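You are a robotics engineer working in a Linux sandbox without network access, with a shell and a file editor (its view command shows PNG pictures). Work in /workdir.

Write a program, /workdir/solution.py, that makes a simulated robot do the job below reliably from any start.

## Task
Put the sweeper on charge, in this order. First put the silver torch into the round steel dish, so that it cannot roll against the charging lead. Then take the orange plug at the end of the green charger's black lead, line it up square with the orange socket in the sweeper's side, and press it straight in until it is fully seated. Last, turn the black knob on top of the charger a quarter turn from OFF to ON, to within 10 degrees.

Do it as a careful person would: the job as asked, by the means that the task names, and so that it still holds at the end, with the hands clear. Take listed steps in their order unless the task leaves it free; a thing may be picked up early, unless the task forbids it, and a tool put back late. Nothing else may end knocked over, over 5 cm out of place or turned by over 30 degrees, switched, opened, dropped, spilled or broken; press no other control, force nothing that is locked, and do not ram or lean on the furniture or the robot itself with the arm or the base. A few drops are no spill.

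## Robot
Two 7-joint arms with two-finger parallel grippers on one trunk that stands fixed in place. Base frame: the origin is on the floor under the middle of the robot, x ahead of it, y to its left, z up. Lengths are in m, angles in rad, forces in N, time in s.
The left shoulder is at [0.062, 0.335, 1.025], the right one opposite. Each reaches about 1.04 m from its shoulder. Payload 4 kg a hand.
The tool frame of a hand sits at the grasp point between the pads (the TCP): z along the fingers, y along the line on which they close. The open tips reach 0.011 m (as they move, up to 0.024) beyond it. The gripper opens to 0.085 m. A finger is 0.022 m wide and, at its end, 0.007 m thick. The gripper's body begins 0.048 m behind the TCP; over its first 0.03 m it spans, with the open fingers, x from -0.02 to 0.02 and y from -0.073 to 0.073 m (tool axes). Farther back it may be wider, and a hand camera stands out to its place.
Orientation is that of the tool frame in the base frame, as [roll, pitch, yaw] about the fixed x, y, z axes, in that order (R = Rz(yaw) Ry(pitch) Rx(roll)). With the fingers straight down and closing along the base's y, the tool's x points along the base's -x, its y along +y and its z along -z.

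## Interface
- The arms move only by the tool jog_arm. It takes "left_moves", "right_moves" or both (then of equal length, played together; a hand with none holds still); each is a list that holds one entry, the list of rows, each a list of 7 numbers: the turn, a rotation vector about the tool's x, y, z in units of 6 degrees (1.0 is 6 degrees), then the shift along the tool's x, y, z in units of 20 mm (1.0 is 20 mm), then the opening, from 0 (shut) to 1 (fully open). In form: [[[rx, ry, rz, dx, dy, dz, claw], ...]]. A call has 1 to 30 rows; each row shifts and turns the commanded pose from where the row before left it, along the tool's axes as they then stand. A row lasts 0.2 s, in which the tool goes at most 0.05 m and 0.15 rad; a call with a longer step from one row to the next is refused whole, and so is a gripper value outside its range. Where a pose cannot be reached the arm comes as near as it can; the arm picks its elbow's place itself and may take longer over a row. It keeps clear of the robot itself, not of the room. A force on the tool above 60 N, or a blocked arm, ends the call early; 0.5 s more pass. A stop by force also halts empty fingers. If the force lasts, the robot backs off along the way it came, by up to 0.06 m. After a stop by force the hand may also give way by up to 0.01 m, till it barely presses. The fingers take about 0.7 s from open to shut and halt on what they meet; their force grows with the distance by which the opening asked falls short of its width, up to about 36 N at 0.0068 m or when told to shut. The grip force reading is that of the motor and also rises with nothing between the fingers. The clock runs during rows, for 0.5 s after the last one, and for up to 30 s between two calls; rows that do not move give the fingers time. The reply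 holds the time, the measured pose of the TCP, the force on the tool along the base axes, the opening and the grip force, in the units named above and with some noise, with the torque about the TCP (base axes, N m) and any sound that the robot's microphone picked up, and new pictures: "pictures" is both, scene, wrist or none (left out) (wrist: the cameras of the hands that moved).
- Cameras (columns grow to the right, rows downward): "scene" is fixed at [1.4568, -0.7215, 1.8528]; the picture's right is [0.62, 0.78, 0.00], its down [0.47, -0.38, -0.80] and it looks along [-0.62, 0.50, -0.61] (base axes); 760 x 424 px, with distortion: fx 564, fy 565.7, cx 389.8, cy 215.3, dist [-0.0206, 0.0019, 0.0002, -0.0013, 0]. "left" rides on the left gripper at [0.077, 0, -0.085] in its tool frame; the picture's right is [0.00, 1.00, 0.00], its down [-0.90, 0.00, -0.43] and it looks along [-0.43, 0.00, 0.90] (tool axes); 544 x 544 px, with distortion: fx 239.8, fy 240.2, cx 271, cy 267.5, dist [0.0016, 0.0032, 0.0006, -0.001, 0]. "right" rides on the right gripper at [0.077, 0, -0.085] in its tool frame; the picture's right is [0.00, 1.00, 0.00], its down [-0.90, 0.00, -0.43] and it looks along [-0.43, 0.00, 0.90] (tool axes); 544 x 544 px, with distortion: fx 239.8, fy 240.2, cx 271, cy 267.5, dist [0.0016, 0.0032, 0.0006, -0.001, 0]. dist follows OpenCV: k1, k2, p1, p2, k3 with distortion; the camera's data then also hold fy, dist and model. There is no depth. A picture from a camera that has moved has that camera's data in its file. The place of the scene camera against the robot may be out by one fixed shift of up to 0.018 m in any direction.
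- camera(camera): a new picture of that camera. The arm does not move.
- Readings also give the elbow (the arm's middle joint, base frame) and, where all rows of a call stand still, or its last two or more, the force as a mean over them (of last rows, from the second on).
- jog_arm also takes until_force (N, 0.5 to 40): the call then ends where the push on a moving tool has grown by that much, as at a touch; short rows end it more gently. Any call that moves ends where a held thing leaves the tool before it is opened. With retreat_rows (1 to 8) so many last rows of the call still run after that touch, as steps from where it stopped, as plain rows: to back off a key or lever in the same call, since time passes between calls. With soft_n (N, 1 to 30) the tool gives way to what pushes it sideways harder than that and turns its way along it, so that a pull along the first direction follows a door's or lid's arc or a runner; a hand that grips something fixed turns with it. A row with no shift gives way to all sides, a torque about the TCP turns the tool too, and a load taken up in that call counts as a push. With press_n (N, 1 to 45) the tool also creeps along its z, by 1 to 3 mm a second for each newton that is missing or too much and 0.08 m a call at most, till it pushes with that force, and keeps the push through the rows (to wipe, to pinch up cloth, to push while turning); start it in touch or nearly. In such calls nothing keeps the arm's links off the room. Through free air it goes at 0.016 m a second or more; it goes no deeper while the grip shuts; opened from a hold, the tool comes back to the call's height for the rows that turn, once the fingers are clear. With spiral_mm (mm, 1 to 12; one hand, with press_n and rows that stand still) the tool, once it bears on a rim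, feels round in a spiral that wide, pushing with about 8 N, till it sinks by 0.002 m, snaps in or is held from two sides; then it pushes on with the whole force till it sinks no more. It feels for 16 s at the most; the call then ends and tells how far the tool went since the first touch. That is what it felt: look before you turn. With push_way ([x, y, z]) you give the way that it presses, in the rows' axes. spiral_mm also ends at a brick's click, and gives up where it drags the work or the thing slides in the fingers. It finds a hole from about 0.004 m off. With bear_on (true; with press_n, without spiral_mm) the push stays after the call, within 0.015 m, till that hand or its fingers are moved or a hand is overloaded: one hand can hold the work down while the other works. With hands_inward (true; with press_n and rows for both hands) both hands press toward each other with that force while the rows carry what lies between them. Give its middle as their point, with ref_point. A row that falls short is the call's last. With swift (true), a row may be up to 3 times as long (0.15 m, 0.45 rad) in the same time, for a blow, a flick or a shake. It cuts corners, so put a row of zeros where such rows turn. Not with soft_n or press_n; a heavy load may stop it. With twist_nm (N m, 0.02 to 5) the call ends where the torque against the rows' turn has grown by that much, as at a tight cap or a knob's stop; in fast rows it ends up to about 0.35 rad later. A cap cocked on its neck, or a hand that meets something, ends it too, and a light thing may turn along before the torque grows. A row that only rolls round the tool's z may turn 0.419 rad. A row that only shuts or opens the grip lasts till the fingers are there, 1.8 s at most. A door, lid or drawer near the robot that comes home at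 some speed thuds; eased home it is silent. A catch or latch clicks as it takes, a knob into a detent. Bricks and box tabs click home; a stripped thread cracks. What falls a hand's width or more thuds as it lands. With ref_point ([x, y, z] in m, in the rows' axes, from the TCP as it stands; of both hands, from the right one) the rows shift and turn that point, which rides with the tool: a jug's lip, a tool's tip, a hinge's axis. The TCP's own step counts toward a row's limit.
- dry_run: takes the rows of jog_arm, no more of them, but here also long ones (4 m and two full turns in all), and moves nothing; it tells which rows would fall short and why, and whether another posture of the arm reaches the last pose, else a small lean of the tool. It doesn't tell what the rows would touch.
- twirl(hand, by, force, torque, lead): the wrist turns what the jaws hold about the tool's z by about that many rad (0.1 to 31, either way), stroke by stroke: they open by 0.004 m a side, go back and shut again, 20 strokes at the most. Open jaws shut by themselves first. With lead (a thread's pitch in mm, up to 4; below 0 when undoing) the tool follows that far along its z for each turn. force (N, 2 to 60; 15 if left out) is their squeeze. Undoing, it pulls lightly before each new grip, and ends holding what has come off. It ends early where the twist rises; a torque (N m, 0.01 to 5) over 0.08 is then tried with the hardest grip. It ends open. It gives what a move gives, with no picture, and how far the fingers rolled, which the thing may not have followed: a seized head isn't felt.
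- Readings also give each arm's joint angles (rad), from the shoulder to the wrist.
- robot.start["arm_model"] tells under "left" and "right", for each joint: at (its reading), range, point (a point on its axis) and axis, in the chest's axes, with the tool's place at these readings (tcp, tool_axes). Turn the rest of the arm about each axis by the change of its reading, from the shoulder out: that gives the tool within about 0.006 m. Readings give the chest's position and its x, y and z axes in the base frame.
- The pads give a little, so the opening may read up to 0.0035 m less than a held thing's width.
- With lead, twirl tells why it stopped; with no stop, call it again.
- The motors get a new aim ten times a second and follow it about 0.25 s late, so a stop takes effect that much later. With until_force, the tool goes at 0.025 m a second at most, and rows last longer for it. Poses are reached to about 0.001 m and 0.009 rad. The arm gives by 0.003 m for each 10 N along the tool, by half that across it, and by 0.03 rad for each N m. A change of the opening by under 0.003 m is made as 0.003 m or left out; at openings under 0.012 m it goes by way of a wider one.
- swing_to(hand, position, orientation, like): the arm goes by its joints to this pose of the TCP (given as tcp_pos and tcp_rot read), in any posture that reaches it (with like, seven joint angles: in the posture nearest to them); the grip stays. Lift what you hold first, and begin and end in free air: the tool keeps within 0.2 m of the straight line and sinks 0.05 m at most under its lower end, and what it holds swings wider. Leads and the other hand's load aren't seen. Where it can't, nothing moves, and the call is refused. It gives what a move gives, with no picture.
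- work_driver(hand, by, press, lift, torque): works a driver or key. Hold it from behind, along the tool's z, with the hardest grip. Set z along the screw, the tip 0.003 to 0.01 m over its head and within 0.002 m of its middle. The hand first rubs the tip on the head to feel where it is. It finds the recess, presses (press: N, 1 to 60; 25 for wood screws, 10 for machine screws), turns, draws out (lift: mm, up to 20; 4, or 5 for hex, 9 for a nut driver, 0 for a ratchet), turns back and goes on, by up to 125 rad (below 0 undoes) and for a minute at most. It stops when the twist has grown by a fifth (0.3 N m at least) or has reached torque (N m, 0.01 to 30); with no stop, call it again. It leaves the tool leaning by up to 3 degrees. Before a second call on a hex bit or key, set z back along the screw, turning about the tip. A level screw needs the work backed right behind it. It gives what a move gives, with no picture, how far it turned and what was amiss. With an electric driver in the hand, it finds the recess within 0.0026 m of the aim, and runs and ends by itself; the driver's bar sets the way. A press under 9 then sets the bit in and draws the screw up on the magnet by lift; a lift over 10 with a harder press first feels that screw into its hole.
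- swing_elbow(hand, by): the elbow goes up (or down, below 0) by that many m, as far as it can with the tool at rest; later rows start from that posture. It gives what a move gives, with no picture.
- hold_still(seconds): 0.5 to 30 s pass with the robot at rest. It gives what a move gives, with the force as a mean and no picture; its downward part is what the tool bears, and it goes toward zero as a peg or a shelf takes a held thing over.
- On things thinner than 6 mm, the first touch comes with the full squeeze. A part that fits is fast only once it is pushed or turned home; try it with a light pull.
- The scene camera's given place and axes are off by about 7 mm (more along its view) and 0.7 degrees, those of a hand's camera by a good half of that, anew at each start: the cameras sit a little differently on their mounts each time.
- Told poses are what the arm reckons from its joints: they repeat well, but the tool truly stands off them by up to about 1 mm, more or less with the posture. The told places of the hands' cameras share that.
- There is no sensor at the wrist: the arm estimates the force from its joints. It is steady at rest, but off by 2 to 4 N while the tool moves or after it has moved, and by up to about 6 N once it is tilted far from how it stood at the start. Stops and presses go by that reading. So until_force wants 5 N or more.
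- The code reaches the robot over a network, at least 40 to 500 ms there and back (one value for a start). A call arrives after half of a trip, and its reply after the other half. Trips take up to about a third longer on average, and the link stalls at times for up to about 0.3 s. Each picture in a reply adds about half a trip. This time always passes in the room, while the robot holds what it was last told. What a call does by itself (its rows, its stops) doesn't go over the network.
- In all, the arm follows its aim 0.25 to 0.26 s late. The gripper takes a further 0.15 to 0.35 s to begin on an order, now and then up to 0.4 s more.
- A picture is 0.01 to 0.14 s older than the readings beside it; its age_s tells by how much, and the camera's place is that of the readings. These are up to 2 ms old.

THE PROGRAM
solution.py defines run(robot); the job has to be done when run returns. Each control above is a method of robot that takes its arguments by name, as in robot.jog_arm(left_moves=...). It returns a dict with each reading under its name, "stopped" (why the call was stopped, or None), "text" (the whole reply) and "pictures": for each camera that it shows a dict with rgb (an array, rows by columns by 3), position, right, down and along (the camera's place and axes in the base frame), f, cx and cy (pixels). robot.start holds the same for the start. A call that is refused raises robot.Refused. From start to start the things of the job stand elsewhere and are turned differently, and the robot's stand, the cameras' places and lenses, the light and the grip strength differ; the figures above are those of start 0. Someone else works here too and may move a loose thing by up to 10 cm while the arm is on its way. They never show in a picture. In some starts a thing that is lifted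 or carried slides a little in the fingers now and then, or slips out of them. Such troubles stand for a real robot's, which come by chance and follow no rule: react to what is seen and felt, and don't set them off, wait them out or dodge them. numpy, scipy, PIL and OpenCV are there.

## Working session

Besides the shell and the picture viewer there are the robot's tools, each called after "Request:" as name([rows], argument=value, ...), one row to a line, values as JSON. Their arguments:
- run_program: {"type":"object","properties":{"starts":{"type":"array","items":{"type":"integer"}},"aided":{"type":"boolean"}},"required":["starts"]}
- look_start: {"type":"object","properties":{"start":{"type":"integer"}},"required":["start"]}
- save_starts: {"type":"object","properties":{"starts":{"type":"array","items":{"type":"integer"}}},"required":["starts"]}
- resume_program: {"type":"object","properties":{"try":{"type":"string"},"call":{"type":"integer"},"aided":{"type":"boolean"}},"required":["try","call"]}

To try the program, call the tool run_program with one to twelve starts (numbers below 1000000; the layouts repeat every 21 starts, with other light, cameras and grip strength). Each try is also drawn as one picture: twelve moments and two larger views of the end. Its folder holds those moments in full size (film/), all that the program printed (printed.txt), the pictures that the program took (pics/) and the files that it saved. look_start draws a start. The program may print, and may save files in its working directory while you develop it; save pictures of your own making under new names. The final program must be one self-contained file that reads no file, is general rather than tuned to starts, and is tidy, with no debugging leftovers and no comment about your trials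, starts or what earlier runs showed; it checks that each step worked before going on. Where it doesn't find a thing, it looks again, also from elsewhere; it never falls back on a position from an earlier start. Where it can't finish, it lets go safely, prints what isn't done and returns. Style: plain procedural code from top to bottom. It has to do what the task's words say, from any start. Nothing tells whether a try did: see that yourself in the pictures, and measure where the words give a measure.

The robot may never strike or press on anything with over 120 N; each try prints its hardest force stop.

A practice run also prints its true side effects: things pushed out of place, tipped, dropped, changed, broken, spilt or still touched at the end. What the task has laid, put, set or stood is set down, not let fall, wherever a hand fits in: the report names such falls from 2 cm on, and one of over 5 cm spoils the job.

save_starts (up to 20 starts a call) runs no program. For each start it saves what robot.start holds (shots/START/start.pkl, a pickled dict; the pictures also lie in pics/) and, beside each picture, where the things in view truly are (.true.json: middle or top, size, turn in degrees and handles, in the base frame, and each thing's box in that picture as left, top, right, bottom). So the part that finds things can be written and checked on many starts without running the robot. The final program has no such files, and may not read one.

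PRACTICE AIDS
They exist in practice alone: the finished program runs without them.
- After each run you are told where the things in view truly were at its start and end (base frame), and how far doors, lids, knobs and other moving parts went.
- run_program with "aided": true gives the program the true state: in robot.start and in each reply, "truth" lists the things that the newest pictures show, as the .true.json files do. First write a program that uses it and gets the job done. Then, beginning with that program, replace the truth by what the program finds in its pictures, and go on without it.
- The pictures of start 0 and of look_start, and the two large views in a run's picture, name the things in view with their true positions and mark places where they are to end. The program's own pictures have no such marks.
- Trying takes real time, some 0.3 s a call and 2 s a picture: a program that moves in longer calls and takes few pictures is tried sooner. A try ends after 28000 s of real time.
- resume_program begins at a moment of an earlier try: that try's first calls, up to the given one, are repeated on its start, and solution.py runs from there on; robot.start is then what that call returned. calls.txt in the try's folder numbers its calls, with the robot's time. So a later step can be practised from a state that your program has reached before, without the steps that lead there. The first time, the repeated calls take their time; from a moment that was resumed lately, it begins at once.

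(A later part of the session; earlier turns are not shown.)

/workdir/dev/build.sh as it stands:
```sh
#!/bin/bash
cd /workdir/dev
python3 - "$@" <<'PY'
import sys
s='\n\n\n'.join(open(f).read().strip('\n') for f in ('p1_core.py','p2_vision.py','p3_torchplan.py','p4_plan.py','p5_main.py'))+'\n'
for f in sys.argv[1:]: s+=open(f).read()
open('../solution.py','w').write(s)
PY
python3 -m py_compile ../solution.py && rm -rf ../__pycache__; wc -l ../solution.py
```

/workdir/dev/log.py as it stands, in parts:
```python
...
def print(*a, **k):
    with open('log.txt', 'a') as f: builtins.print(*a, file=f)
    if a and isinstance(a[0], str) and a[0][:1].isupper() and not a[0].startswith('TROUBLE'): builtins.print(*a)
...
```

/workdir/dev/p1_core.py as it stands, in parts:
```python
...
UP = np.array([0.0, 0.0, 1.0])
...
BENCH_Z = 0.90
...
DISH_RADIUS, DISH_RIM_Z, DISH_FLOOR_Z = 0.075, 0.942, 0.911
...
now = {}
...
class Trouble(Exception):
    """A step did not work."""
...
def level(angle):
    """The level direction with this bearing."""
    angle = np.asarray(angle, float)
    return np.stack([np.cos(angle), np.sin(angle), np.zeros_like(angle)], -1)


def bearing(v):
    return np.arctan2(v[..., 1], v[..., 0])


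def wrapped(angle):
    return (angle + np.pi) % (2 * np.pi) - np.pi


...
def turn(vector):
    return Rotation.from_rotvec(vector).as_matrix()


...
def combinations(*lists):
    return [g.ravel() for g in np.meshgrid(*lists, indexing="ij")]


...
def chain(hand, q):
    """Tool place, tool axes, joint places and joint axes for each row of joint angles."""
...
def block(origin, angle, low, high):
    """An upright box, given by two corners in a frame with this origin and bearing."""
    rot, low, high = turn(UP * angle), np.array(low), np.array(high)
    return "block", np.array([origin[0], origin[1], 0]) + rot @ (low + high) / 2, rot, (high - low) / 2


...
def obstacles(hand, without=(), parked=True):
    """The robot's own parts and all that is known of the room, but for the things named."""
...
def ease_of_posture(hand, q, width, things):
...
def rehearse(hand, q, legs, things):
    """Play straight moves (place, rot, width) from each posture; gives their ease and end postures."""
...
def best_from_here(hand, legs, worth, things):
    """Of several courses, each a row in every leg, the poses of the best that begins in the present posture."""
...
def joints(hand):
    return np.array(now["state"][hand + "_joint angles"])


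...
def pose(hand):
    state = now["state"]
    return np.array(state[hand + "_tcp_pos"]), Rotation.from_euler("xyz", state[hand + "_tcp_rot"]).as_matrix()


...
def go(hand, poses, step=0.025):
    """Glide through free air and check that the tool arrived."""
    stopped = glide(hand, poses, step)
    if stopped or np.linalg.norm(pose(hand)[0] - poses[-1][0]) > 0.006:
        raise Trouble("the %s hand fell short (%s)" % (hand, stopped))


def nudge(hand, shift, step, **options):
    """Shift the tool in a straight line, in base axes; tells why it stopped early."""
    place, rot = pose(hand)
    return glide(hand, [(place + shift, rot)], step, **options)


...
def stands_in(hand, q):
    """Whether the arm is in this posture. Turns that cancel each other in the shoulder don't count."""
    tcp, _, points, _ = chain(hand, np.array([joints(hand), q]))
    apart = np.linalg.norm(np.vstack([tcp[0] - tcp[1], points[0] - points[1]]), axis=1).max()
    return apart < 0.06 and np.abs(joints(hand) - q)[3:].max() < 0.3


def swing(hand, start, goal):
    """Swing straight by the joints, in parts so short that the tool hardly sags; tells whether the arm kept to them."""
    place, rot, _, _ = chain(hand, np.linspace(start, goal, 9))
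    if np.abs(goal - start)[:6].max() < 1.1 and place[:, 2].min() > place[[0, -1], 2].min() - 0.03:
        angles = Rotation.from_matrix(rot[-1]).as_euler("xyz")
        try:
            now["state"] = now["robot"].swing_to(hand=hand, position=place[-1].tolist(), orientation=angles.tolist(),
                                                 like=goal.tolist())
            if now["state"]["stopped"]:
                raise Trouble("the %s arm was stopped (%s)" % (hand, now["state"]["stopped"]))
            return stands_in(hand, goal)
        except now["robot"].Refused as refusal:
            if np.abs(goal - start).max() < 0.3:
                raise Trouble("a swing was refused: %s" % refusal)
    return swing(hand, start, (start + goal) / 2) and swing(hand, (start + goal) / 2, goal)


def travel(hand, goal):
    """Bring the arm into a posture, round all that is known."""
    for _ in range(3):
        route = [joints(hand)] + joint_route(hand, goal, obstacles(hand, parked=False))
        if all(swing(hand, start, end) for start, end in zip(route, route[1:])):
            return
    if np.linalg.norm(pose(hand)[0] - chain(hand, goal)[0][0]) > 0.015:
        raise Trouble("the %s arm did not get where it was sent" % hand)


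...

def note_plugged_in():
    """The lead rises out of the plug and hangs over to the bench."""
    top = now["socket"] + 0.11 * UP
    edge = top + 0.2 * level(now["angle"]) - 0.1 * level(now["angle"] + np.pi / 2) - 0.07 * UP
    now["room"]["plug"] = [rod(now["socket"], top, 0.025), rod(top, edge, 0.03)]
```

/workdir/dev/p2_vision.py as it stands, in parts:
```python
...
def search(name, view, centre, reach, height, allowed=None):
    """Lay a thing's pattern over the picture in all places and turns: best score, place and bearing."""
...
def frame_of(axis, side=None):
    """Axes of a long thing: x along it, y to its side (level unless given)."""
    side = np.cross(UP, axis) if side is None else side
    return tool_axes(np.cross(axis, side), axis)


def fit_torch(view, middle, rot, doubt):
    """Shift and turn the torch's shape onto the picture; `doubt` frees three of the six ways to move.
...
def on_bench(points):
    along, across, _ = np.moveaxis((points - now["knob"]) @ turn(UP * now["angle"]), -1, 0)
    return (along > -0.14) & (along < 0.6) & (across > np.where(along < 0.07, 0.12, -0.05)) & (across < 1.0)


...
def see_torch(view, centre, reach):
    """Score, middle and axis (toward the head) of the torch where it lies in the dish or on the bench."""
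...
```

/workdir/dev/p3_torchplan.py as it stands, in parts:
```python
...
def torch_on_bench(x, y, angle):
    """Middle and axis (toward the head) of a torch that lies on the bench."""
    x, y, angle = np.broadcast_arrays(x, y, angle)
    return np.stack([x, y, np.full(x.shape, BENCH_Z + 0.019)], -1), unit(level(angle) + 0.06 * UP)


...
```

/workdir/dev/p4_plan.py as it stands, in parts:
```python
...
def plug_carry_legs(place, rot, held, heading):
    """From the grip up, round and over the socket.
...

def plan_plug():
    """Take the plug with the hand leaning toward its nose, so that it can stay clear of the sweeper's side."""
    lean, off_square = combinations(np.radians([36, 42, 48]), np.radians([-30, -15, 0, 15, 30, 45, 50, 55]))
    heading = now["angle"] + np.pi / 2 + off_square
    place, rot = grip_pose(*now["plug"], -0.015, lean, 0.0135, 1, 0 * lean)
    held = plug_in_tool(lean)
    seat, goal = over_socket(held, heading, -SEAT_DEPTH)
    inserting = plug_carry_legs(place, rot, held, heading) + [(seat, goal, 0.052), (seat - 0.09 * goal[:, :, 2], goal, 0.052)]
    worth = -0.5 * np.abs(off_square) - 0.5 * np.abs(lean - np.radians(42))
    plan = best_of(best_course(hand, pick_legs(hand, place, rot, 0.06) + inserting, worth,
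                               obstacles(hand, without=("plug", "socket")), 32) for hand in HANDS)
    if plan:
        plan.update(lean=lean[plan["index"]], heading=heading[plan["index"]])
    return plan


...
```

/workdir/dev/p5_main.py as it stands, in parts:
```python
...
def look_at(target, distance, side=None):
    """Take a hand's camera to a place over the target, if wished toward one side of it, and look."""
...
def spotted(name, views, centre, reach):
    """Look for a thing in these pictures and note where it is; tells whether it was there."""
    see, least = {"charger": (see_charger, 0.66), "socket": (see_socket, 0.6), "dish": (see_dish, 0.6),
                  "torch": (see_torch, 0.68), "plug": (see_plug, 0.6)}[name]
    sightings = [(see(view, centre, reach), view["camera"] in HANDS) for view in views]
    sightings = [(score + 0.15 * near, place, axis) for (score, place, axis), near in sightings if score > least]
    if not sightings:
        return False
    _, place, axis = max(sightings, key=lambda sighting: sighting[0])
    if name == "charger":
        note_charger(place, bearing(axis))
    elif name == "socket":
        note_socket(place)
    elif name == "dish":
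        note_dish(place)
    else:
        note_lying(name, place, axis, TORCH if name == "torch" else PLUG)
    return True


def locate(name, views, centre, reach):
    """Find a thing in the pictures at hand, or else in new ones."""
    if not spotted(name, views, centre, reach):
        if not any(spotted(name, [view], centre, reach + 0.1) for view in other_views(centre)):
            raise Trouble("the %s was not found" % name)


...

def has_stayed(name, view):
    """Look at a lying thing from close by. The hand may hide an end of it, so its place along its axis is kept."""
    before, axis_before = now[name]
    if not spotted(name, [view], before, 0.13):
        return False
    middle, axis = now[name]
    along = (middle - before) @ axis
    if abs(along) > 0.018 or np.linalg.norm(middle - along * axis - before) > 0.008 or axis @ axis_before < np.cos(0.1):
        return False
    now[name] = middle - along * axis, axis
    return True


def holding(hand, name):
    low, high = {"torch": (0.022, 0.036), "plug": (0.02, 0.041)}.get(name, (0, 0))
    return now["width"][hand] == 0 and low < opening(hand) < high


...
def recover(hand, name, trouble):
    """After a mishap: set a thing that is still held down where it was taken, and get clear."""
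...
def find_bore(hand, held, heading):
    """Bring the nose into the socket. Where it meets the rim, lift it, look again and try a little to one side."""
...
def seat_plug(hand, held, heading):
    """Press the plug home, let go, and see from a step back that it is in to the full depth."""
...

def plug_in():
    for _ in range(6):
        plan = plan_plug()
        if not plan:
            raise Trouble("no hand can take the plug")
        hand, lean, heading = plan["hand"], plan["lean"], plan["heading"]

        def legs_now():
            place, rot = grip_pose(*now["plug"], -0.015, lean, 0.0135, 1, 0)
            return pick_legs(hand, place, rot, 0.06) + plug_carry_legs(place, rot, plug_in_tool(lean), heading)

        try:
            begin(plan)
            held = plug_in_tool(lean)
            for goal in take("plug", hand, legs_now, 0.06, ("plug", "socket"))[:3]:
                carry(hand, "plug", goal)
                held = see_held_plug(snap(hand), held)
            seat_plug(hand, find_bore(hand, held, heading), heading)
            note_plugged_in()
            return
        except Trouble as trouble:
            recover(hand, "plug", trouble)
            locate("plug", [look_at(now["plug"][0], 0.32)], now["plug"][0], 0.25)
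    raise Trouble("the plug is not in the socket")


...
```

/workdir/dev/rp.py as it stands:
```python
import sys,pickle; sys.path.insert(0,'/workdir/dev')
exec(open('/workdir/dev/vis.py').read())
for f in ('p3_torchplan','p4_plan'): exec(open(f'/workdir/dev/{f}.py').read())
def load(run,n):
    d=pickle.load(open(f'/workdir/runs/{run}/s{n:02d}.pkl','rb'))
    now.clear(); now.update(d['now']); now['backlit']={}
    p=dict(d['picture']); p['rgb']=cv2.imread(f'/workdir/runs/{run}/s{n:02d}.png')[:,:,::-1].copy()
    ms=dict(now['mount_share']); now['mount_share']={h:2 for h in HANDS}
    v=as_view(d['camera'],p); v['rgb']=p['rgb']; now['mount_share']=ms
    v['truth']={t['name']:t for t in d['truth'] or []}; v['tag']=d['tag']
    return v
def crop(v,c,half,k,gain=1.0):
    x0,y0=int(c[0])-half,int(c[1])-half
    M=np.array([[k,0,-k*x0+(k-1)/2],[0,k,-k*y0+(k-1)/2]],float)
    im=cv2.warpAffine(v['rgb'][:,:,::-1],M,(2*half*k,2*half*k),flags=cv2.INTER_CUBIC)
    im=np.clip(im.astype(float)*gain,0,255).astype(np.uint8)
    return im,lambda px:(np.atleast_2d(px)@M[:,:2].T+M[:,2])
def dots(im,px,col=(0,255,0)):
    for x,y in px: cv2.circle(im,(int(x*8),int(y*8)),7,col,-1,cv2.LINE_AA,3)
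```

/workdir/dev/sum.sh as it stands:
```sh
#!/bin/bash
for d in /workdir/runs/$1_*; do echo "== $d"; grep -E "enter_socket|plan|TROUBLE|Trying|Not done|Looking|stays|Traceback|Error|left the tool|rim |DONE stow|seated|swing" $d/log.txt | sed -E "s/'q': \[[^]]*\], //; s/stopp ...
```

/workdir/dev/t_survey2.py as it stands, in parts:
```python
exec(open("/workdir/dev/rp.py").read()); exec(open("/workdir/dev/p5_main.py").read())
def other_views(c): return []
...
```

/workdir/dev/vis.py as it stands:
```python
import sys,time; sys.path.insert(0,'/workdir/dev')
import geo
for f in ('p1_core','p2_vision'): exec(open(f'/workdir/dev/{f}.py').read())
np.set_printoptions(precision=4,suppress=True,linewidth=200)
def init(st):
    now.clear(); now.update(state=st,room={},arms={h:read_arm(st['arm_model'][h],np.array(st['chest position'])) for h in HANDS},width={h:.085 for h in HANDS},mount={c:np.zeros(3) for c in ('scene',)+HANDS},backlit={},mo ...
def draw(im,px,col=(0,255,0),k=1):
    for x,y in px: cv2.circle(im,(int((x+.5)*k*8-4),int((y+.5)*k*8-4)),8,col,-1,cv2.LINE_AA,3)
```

```bash
cd /workdir; for r in 016_start16 016_start22; do grep -E "took|left the tool|slipped|held" runs/$r/log.txt | cut -c1-200; done; for r in 013_start3 013_start4; do grep -E "took|left the tool|slipped" runs/$r/printed.txt | cut -c1-200; done; dev/sum.sh 016 | grep -v -E "plan|TROUBLE|Trying" | head -90
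```

```text
  31.3 took torch 0.0295 [ 0.8386 -0.0882  0.935 ]
  33.6   jog left 6 {} [ 0.8291 -0.0833  0.9893] F [ 1.6 -1.4 -0.7] w 0.0 stopped in row 6 (left hand): the held thing left the tool; the commanded pose is now the measured one []
Trying again, since the torch slipped out of the fingers.
  61.4 took torch 0.0295 [ 0.8478 -0.068   0.9329]
 107.9 took plug 0.0369 [0.643  0.1337 0.9292]
       held [ 0.006  -0.0004  0.0203] lean 35.7 y -0.006 tilt 90.5 ('true tilt', 91, 'err', array([-0.1,  1. , -1.9]))
       held [ 0.0067 -0.0007  0.0198] lean 35.9 y -0.003 tilt 63.6 ('true tilt', 64, 'err', array([ 0.9,  0.3, -1.2]))
       held [ 0.0077 -0.0007  0.0186] lean 37.6 y 0.001 tilt 1.3 ('true tilt', 1, 'err', array([ 0.5, -0.4, -0.7]))
       held [ 0.0077 -0.0004  0.0196] lean 37.0 y 0.001 tilt 0.7 ('true tilt', 0, 'err', array([ 0.3,  0. , -0.6]))
       held [0.008  0.0004 0.0194] lean 37.0 y 0.007 tilt 0.6 ('true tilt', 1, 'err', array([ 0.5,  0.9, -0.9]))
       held [ 0.0072 -0.0001  0.0199] lean 37.1 y 0.004 tilt 0.2 ('true tilt', 1, 'err', array([ 1. ,  0.9, -0.4]))
  33.3 took torch 0.03 [ 0.8401 -0.0631  0.9278]
  37.0   jog left 10 {} [0.862  0.0092 0.9873] F [-1.2  0.7  0.4] w 0.0 stopped in row 6 (left hand): the held thing left the tool; the commanded pose is now the measured one []
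Trying again, since the torch slipped out of the fingers.
  67.0 took torch 0.03 [ 0.8369 -0.0187  0.9291]
 114.0 took plug 0.0368 [0.6797 0.1698 0.9291]
       held [0.0028 0.0001 0.0178] lean 41.4 y 0.004 tilt 90.6 ('true tilt', 90, 'err', array([ 0.3, -0.1, -0.7]))
       held [0.0028 0.     0.0179] lean 41.1 y 0.009 tilt 61.0 ('true tilt', 60, 'err', array([ 0.3, -0.1, -0.4]))
       held [0.0037 0.0004 0.0175] lean 41.2 y 0.026 tilt 1.4 ('true tilt', 1, 'err', array([-0.6, -0.6, -0.5]))
       held [0.0038 0.0003 0.018 ] lean 41.5 y 0.021 tilt 0.2 ('true tilt', 0, 'err', array([ 0.3, -0.1, -0.4]))
       held [ 0.0037 -0.      0.0178] lean 41.0 y 0.022 tilt 0.5 ('true tilt', 0, 'err', array([ 0.1,  0. , -0.9]))
       held [0.0038 0.0006 0.0179] lean 41.2 y 0.028 tilt 0.4 ('true tilt', 1, 'err', array([ 0.3,  0. , -0.5]))
  36.0 took torch 0.0296 [ 0.855  -0.1684  0.9291]
  37.9   jog right 6 {} [ 0.8552 -0.1691  0.9865] F [1.7 0.  0.8] w 0.0 stopped in row 6 (right hand): the held thing left the tool; the commanded pose is now the measured one []
Trying again, since the torch slipped out of the fingers.
  86.5 took torch 0.0296 [ 0.8415 -0.1855  0.9302]
  88.3   jog right 6 {} [ 0.8432 -0.1853  0.9857] F [1.  0.7 0.1] w 0.0 stopped in row 6 (right hand): the held thing left the tool; the commanded pose is now the measured one []
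Trying again, since the torch slipped out of the fingers.
 133.4 took torch 0.0296 [ 0.8621 -0.1891  0.932 ]
 189.4 took plug 0.0369 [0.6803 0.0993 0.9302]
  35.4 took torch 0.0283 [ 0.8266 -0.1296  0.933 ]
  43.4   jog right 42 {} [ 0.7645 -0.1338  0.9602] F [1.9 0.4 0. ] w 0.0 stopped in row 30 (right hand): the held thing left the tool; the commanded pose is now the measured one []
Trying again, since the torch slipped out of the fingers.
  68.7 took torch 0.0293 [ 0.7747 -0.1247  0.9344]
 137.2 took torch 0.0305 [ 0.722  -0.1043  0.9289]
 198.0 took plug 0.0367 [0.6759 0.0969 0.9301]
== /workdir/runs/016_start14
  14.9   swing True right [ 0.26  0.82 -0.09  0.67 -0.86  0.19  1.61] [ 0.28  0.82 -0.01  0.67 -0.97  0.21  1.65]
 105.3   swing True right [ 0.44  0.76 -0.16  0.71 -2.71 -1.15  1.66] [ 0.47  0.76 -0.05  0.71 -2.79 -1.14  1.7 ]
Not done: torch into the dish; plug into the socket; knob to ON, since the torch does not lie in the dish.
== /workdir/runs/016_start15
       rim (array([ 0.9391, -0.0169,  0.942 ]), np.float32(0.6783118)) clear 0.81
  61.3 DONE stow_torch {'centre': [0.921, -0.026, 0.952], 'yaw': 18.0, 'tilt': 22, 'foot_top_z': [0.907, 0.997], '_n': 5}
 136.5 enter_socket True nose [  0.1  -0.3 -10.3] [ 2.1 -2.7  1.2]
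       seated 0.0244 {'centre': [0.559, 0.396, 0.891], 'yaw': 133.0, 'tilt': 0, 'foot_top_z': [0.846, 0.937], '_n': 14}
== /workdir/runs/016_start16
  33.6   jog left 6 {} [ 0.8291 -0.0833  0.9893] F [ 1.6 -1.4 -0.7] w 0.0 row 6 (left hand): the held thing left the tool; the commanded pose is now the measured one []
       rim (array([0.9376, 0.016 , 0.942 ]), np.float32(0.6318863)) clear 0.26
  80.3 DONE stow_torch {'centre': [0.959, 0.003, 0.95], 'yaw': 143.0, 'tilt': 73, 'foot_top_z': [0.907, 0.993], '_n': 8}
 135.8 enter_socket True nose [ 0.1  1.1 -9.5] [ 2.2 -5.4 -2.4]
       seated 0.0247 {'centre': [0.523, 0.431, 0.891], 'yaw': 145.0, 'tilt': 0, 'foot_top_z': [0.846, 0.937], '_n': 17}
 161.6   swing True left [0.53 0.04 0.02 1.17 0.   1.93 2.63] [ 0.39  0.04 -0.12  1.17  0.    1.93  2.63]
 161.6   swing True left [0.53 0.04 0.02 1.17 0.   1.93 2.63] [ 0.39  0.04 -0.12  1.17  0.    1.93  2.63]
 161.6   swing True left [0.53 0.04 0.02 1.17 0.   1.93 2.63] [ 0.39  0.04 -0.12  1.17  0.    1.93  2.63]
== /workdir/runs/016_start17
       rim (array([0.9364, 0.033 , 0.942 ]), np.float32(0.62108177)) clear 0.77
  49.1 DONE stow_torch {'centre': [0.915, 0.037, 0.952], 'yaw': -10.0, 'tilt': 13, 'foot_top_z': [0.912, 0.992], '_n': 5}
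  99.8 enter_socket True nose [  0.2  -0.5 -10.3] [ 2.4 -3.1 -0.5]
       seated 0.0248 {'centre': [0.559, 0.396, 0.891], 'yaw': 129.0, 'tilt': 0, 'foot_top_z': [0.846, 0.937], '_n': 14}
== /workdir/runs/016_start18
       rim (array([0.7648, 0.6672, 0.942 ]), np.float32(0.43130893)) clear 0.70
  52.5 DONE stow_torch {'centre': [0.75, 0.653, 0.952], 'yaw': 39.0, 'tilt': 13, 'foot_top_z': [0.911, 0.992], '_n': 7}
 102.9 enter_socket False nose [ 0.5  0.1 -2. ] [ 2.9 -1.7 -1.9]
 111.8 enter_socket True nose [ 0.6 -0.2 -9.9] [ 1.2 -0.6 -1.6]
       seated 0.0253 {'centre': [0.165, 0.675, 0.891], 'yaw': -137.0, 'tilt': 0, 'foot_top_z': [0.846, 0.937], '_n': 17}
Not done: knob to ON, since the knob does not point to ON.
The left arm stays where it is, since the left arm was stopped (stopped (left hand): the arm was blocked; the commanded pose is now the measured one).
== /workdir/runs/016_start19
       rim (array([ 0.9947, -0.0229,  0.942 ]), np.float32(0.44988883)) clear 0.87
  93.5 DONE stow_torch {'centre': [0.961, -0.028, 0.952], 'yaw': 7.0, 'tilt': 39, 'foot_top_z': [0.903, 1.0], '_n': 9}
 106.4   swing True right [-0.47  0.14  0.41  1.07 -0.06  1.94 -2.29] [-0.55  0.13  0.3   1.07 -0.04  1.94 -2.31]
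 106.4   swing True right [-0.47  0.14  0.41  1.07 -0.06  1.94 -2.29] [-0.55  0.13  0.3   1.07 -0.04  1.94 -2.31]
 161.9 enter_socket True nose [ 0.6 -0.1 -9.7] [-0.9 -2.4 -1.8]
       seated 0.0251 {'centre': [0.559, 0.396, 0.891], 'yaw': 133.0, 'tilt': 0, 'foot_top_z': [0.846, 0.937], '_n': 18}
== /workdir/runs/016_start20
       rim (array([ 0.9666, -0.021 ,  0.942 ]), np.float32(0.6271023)) clear 0.86
  73.3 DONE stow_torch {'centre': [0.944, -0.011, 0.952], 'yaw': -10.0, 'tilt': 13, 'foot_top_z': [0.912, 0.992], '_n': 5}
 142.3 enter_socket True nose [ -0.1   0.2 -10. ] [ 1.   0.6 -1.2]
       seated 0.0246 {'centre': [0.559, 0.396, 0.891], 'yaw': 132.0, 'tilt': 0, 'foot_top_z': [0.846, 0.937], '_n': 14}
== /workdir/runs/016_start21
       rim (array([0.9692, 0.0021, 0.942 ]), np.float32(0.32034606)) clear 0.87
       rim (array([0.9702, 0.0007, 0.942 ]), np.float32(0.3992165)) clear 0.86
  74.9 DONE stow_torch {'centre': [0.938, 0.009, 0.953], 'yaw': -11.0, 'tilt': 14, 'foot_top_z': [0.912, 0.994], '_n': 6}
 151.4 enter_socket True nose [ -0.7  -0.5 -10.2] [ 0.4  1.5 -0.6]
       seated 0.0251 {'centre': [0.594, 0.361, 0.891], 'yaw': 132.0, 'tilt': 0, 'foot_top_z': [0.846, 0.937], '_n': 15}
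== /workdir/runs/016_start22
  37.0   jog left 10 {} [0.862  0.0092 0.9873] F [-1.2  0.7  0.4] w 0.0 row 6 (left hand): the held thing left the tool; the commanded pose is now the measured one []
       rim (array([0.9597, 0.0536, 0.942 ]), np.float32(0.6990149)) clear 0.89
  86.7 DONE stow_torch {'centre': [0.933, 0.057, 0.952], 'yaw': -19.0, 'tilt': 38, 'foot_top_z': [0.903, 1.0], '_n': 8}
  97.2   swing True left [ 0.58  0.72  0.09  0.91 -0.91 -0.01  0.73] [ 0.57  0.72  0.07  0.91 -1.12 -0.02  0.95]
  97.2   swing True left [ 0.58  0.72  0.09  0.91 -0.91 -0.01  0.73] [ 0.57  0.72  0.07  0.91 -1.12 -0.02  0.95]
 138.8 enter_socket True nose [ 0.1 -0.1 -9.9] [-0.1 -2.6  1.6]
       seated 0.0244 {'centre': [0.559, 0.467, 0.891], 'yaw': 132.0, 'tilt': 0, 'foot_top_z': [0.846, 0.937], '_n': 17}
 163.1   swing True left [ 0.58  0.07  0.05  1.14 -0.    1.93  2.62] [ 0.48  0.08 -0.07  1.13  0.    1.93  2.6 ]
```

View /workdir/runs/013_start6/s01.png

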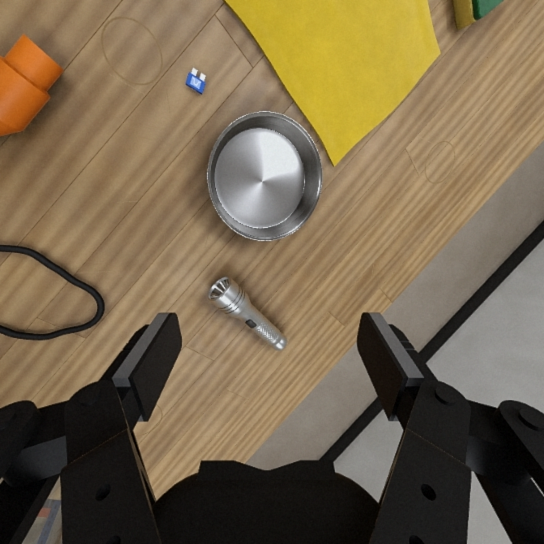

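```bash
cd /workdir/dev; cat > /tmp/t4.py <<'E'
exec(open('/workdir/dev/rp.py').read())
v=load('013_start6',1); t=v['truth']['torch']; print(t['centre'],t['yaw'],now['torch'],now['dish'])
def beside_dish(points):
    return on_bench(points) & (np.linalg.norm((points - now["dish"])[..., :2], axis=-1) > DISH_RADIUS + 0.01)
s,p,a=search('torch',v,now['torch'][0],0.2,BENCH_Z+0.027,beside_dish); print(s,p,np.degrees(a))
print(see_torch(v,now['torch'][0],0.2))
m,ax=torch_on_bench(*t['centre'][:2],np.radians(t['yaw']))
print(fit_torch(v,m,frame_of(ax),[0.024, 0.012, 0, 0, 0, 0.2]))
print(on_bench(m),(m - now["knob"]) @ turn(UP * now["angle"]))
E
python3 /tmp/t4.py; grep -m8 -A8 "snap 1 " ../runs/013_start6/printed.txt | head -12 | cut -c1-200
```

```text
[0.763, 0.566, 0.922] 172.0 (array([0.6264, 0.7147, 0.9479]), array([ 0.9821, -0.024 , -0.1868])) [0.6532 0.7242 0.942 ]
0.8402146697044373 [0.7524 0.5707 0.927 ] 172.5
(np.float64(0.9554098025258819), array([0.7599, 0.5689, 0.919 ]), array([-0.9904,  0.1243,  0.0599]))
(np.float64(0.9543296013709764), array([0.76  , 0.5688, 0.9192]), array([[-0.9903, -0.1253,  0.0593],
       [ 0.125 , -0.9921, -0.0083],
       [ 0.0599, -0.0008,  0.9982]]))
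True [ 0.2877  0.3629 -0.081 ]
   9.5 snap 1 left look_at ('mount', array([0.0011, 0.0003, 0.005 ]), 1.0)
       see dish left 0.99 [0.629  0.7305 0.942 ] 0 err [-2.   3.5 21. ]
       see torch left 0.96 [0.7599 0.5689 0.919 ] 173 err [-3.1  2.9 -3. ] yaw 0.8 tilt 0
   9.5 plan {'hand': 'left', 'q': [-0.39, 0.69, 0.17, 0.96, -0.42, 1.14, 0.74], 'ease': 0.75, 'score': 0.38, 'grip': [0.01, -0.52, 0.01, -1.0], 'skew': 0.0, 'roll': 0.0, 'lay_roll': 0.0, 'into_dish': 
  21.0 snap 2 left take
       see torch left 0.94 [0.7659 0.5685 0.919 ] 174 err [ 2.9  2.5 -3. ] yaw 2.0 tilt 0
  25.2 snap 3 left take
       see torch left 0.91 [0.7666 0.5676 0.919 ] 173 err [ 3.6  1.6 -3. ] yaw 0.8 tilt 0
  29.9   jog left 12 {'until_force': 9} [0.7603 0.5669 0.9335] F [ 0.4 -2.9 -1. ] w 0.0564 None []
```

```bash
cd /workdir/dev; python3 - <<'E'
s=open('p1_core.py').read()
old=s[s.index('def note_plugged_in():'):]
new='''def note_plugged_in():
    """The lead arches out of the plug and hangs over to the bench."""
    rim = now["socket"]
    now["room"]["plug"] = [block(rim, now["angle"], (-0.04, -0.3, rim[2] - 0.1), (0.25, 0.04, rim[2] + 0.115))]
'''
s=s.replace(old,new)
old=s[s.index('def swing(hand, start, goal):'):s.index('def travel(hand, goal):')]
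new='''def swing_to(hand, q):
    place, rot, _, _ = chain(hand, q)
    now["state"] = now["robot"].swing_to(hand=hand, position=place[0].tolist(), like=q.tolist(),
                                         orientation=Rotation.from_matrix(rot[0]).as_euler("xyz").tolist())
    return now["state"]["stopped"]


def swing(hand, start, goal):
    """Swing straight by the joints, in parts so short that the tool hardly sags; tells whether the arm kept to them."""
    heights = chain(hand, np.linspace(start, goal, 9))[0][:, 2]
    if np.abs(goal - start)[:6].max() < 1.1 and heights.min() > heights[[0, -1]].min() - 0.03:
        try:
            if swing_to(hand, goal):
                swing_to(hand, start)
                raise Trouble("the %s arm met something on its way" % hand)
            return stands_in(hand, goal)
        except now["robot"].Refused as refusal:
            if np.abs(goal - start).max() < 0.3:
                raise Trouble("a swing was refused: %s" % refusal)
    return swing(hand, start, (start + goal) / 2) and swing(hand, (start + goal) / 2, goal)


'''
s=s.replace(old,new)
open('p1_core.py','w').write(s)

s=open('p5_main.py').read()
old=s[s.index('def has_stayed('):s.index('def holding(')]
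new='''def has_stayed(name, view):
    """Look at a lying thing again and note where it is now."""
    middle, axis = now[name]
    return (spotted(name, [view], middle, 0.13) and np.linalg.norm(now[name][0] - middle) < 0.015
            and now[name][1] @ axis > np.cos(0.1))


'''
s=s.replace(old,new).replace('"torch": (see_torch, 0.68)','"torch": (see_torch, 0.66)')
s=s.replace('''def plug_in():
''','''def rise_over_lead(hand):
    """Lift the empty hand from beside the socket, so that no swing can catch the lead."""
    place, rot = pose(hand)
    back, rise = combinations([0.01, 0.04, 0.07], [0.06, 0.09, 0.12])
    shifts = rise[:, None] * UP - back[:, None] * level(bearing(rot[:, 2]))
    legs = [(place + shifts, np.tile(rot, (len(shifts), 1, 1)), 0.052)]
    go(hand, best_from_here(hand, legs, 10 * rise, obstacles(hand, without=("plug",)))[1])
    note_plugged_in()


def plug_in():
''')
s=s.replace('''            seat_plug(hand, find_bore(hand, held, heading), heading)
            note_plugged_in()
            return
        except Trouble as trouble:
            recover(hand, "plug", trouble)
            locate("plug", [look_at(now["plug"][0], 0.32)], now["plug"][0], 0.25)
''','''            seat_plug(hand, find_bore(hand, held, heading), heading)
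        except Trouble as trouble:
            recover(hand, "plug", trouble)
            locate("plug", [look_at(now["plug"][0], 0.32)], now["plug"][0], 0.25)
        else:
            return rise_over_lead(hand)
''')
open('p5_main.py','w').write(s)
E
cat > /tmp/t5.py <<'E'
exec(open('/workdir/dev/rp.py').read())
import glob
for run in sorted(glob.glob('/workdir/runs/01[356]_*')):
    run=run.split('/')[-1]
    for f in sorted(glob.glob(f'/workdir/runs/{run}/s*.pkl')):
        n=int(f[-6:-4]); d=pickle.load(open(f,'rb'))
        if d['tag']!='seat_plug': continue
        v=load(run,n); hand=d['camera']
        place, rot = pose(hand)
        back, rise = combinations([0.01, 0.04, 0.07], [0.06, 0.09, 0.12])
        shifts = rise[:, None] * UP - back[:, None] * level(bearing(rot[:, 2]))
        legs = [(place + shifts, np.tile(rot, (len(shifts), 1, 1)), 0.052)]
        ease,q=rehearse(hand,np.tile(joints(hand),(9,1)),legs,obstacles(hand,without=("plug",)))
        b,_=best_from_here(hand, legs, 10 * rise, obstacles(hand, without=("plug",)))
        note_plugged_in()
        print(run,hand,np.round(ease,1),b,'%.2f'%ease_of_posture(hand,q[b:b+1],0.085,obstacles(hand))[0], '%.0f'%np.degrees(wrapped(bearing(rot[:,2])-now['angle'])))
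E
python3 /tmp/t5.py
```

```text
013_start2 left [0.7 0.6 0.4 0.7 0.7 0.7 0.7 0.7 0.7] 8 0.68 145
013_start3 left [0.7 0.7 0.7 0.7 0.7 0.7 0.7 0.7 0.7] 8 0.69 90
013_start4 left [0.7 0.7 0.7 0.7 0.7 0.7 0.7 0.7 0.7] 8 0.69 90
013_start5 left [0.7 0.7 0.7 0.7 0.7 0.7 0.7 0.7 0.7] 8 0.67 90
013_start6 left [0.7 0.7 0.7 0.7 0.7 0.7 0.7 0.7 0.7] 8 0.71 135
013_start7 left [0.7 0.7 0.7 0.7 0.7 0.7 0.7 0.7 0.7] 8 0.67 90
015_start10 left [0.7 0.7 0.7 0.7 0.7 0.7 0.7 0.7 0.7] 8 0.72 145
015_start11 left [0.7 0.7 0.7 0.7 0.7 0.7 0.7 0.7 0.7] 2 0.66 90
015_start12 left [0.7 0.7 0.7 0.7 0.7 0.7 0.7 0.7 0.7] 2 0.68 90
015_start13 left [0.7 0.7 0.7 0.7 0.7 0.7 0.7 0.7 0.7] 8 0.69 90
015_start8 left [0.7 0.7 0.7 0.7 0.7 0.7 0.7 0.7 0.7] 8 0.69 90
015_start9 left [0.7 0.7 0.7 0.7 0.7 0.7 0.7 0.7 0.7] 2 0.68 90
016_start15 left [0.7 0.7 0.7 0.7 0.7 0.7 0.7 0.7 0.7] 2 0.70 90
016_start16 left [0.7 0.7 0.7 0.7 0.7 0.7 0.8 0.7 0.7] 8 0.73 105
016_start17 left [0.7 0.7 0.7 0.7 0.7 0.7 0.7 0.7 0.7] 8 0.68 90
016_start18 left [0.7 0.7 0.7 0.7 0.7 0.7 0.7 0.7 0.7] 8 0.72 135
016_start19 left [0.7 0.7 0.7 0.7 0.7 0.7 0.7 0.7 0.7] 2 0.68 90
016_start20 left [0.7 0.7 0.7 0.7 0.7 0.7 0.7 0.7 0.7] 2 0.67 90
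016_start21 left [0.7 0.7 0.7 0.7 0.7 0.7 0.7 0.7 0.7] 8 0.71 90
016_start22 left [0.7 0.7 0.7 0.7 0.7 0.7 0.7 0.7 0.7] 8 0.73 90
```

```bash
cd /workdir/dev; python3 - <<'E'
s=open('p5_main.py').read()
old=s[s.index('def rise_over_lead('):s.index('def plug_in():')]
s=s.replace(old,'')
s=s.replace('''            return rise_over_lead(hand)
''','''            nudge(hand, over_lead(heading), 0.02, until_force=15)
            note_plugged_in()
            return
''')
open('p5_main.py','w').write(s)
s=open('p4_plan.py').read()
s=s.replace('''def plan_plug():
''','''def over_lead(heading):
    """The shift that lifts the empty hand from beside the socket so high that no swing can catch the lead."""
    return 0.11 * UP - 0.05 * level(heading)


def plan_plug():
''')
s=s.replace('''    inserting = plug_carry_legs(place, rot, held, heading) + [(seat, goal, 0.052), (seat - 0.09 * goal[:, :, 2], goal, 0.052)]
''','''    back = seat - 0.09 * goal[:, :, 2]
    inserting = plug_carry_legs(place, rot, held, heading)
    inserting += [(spot, goal, 0.052) for spot in (seat, back, back + over_lead(heading))]
''')
open('p4_plan.py','w').write(s)
E
./build.sh log.py
```

```text
1654 ../solution.py
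```

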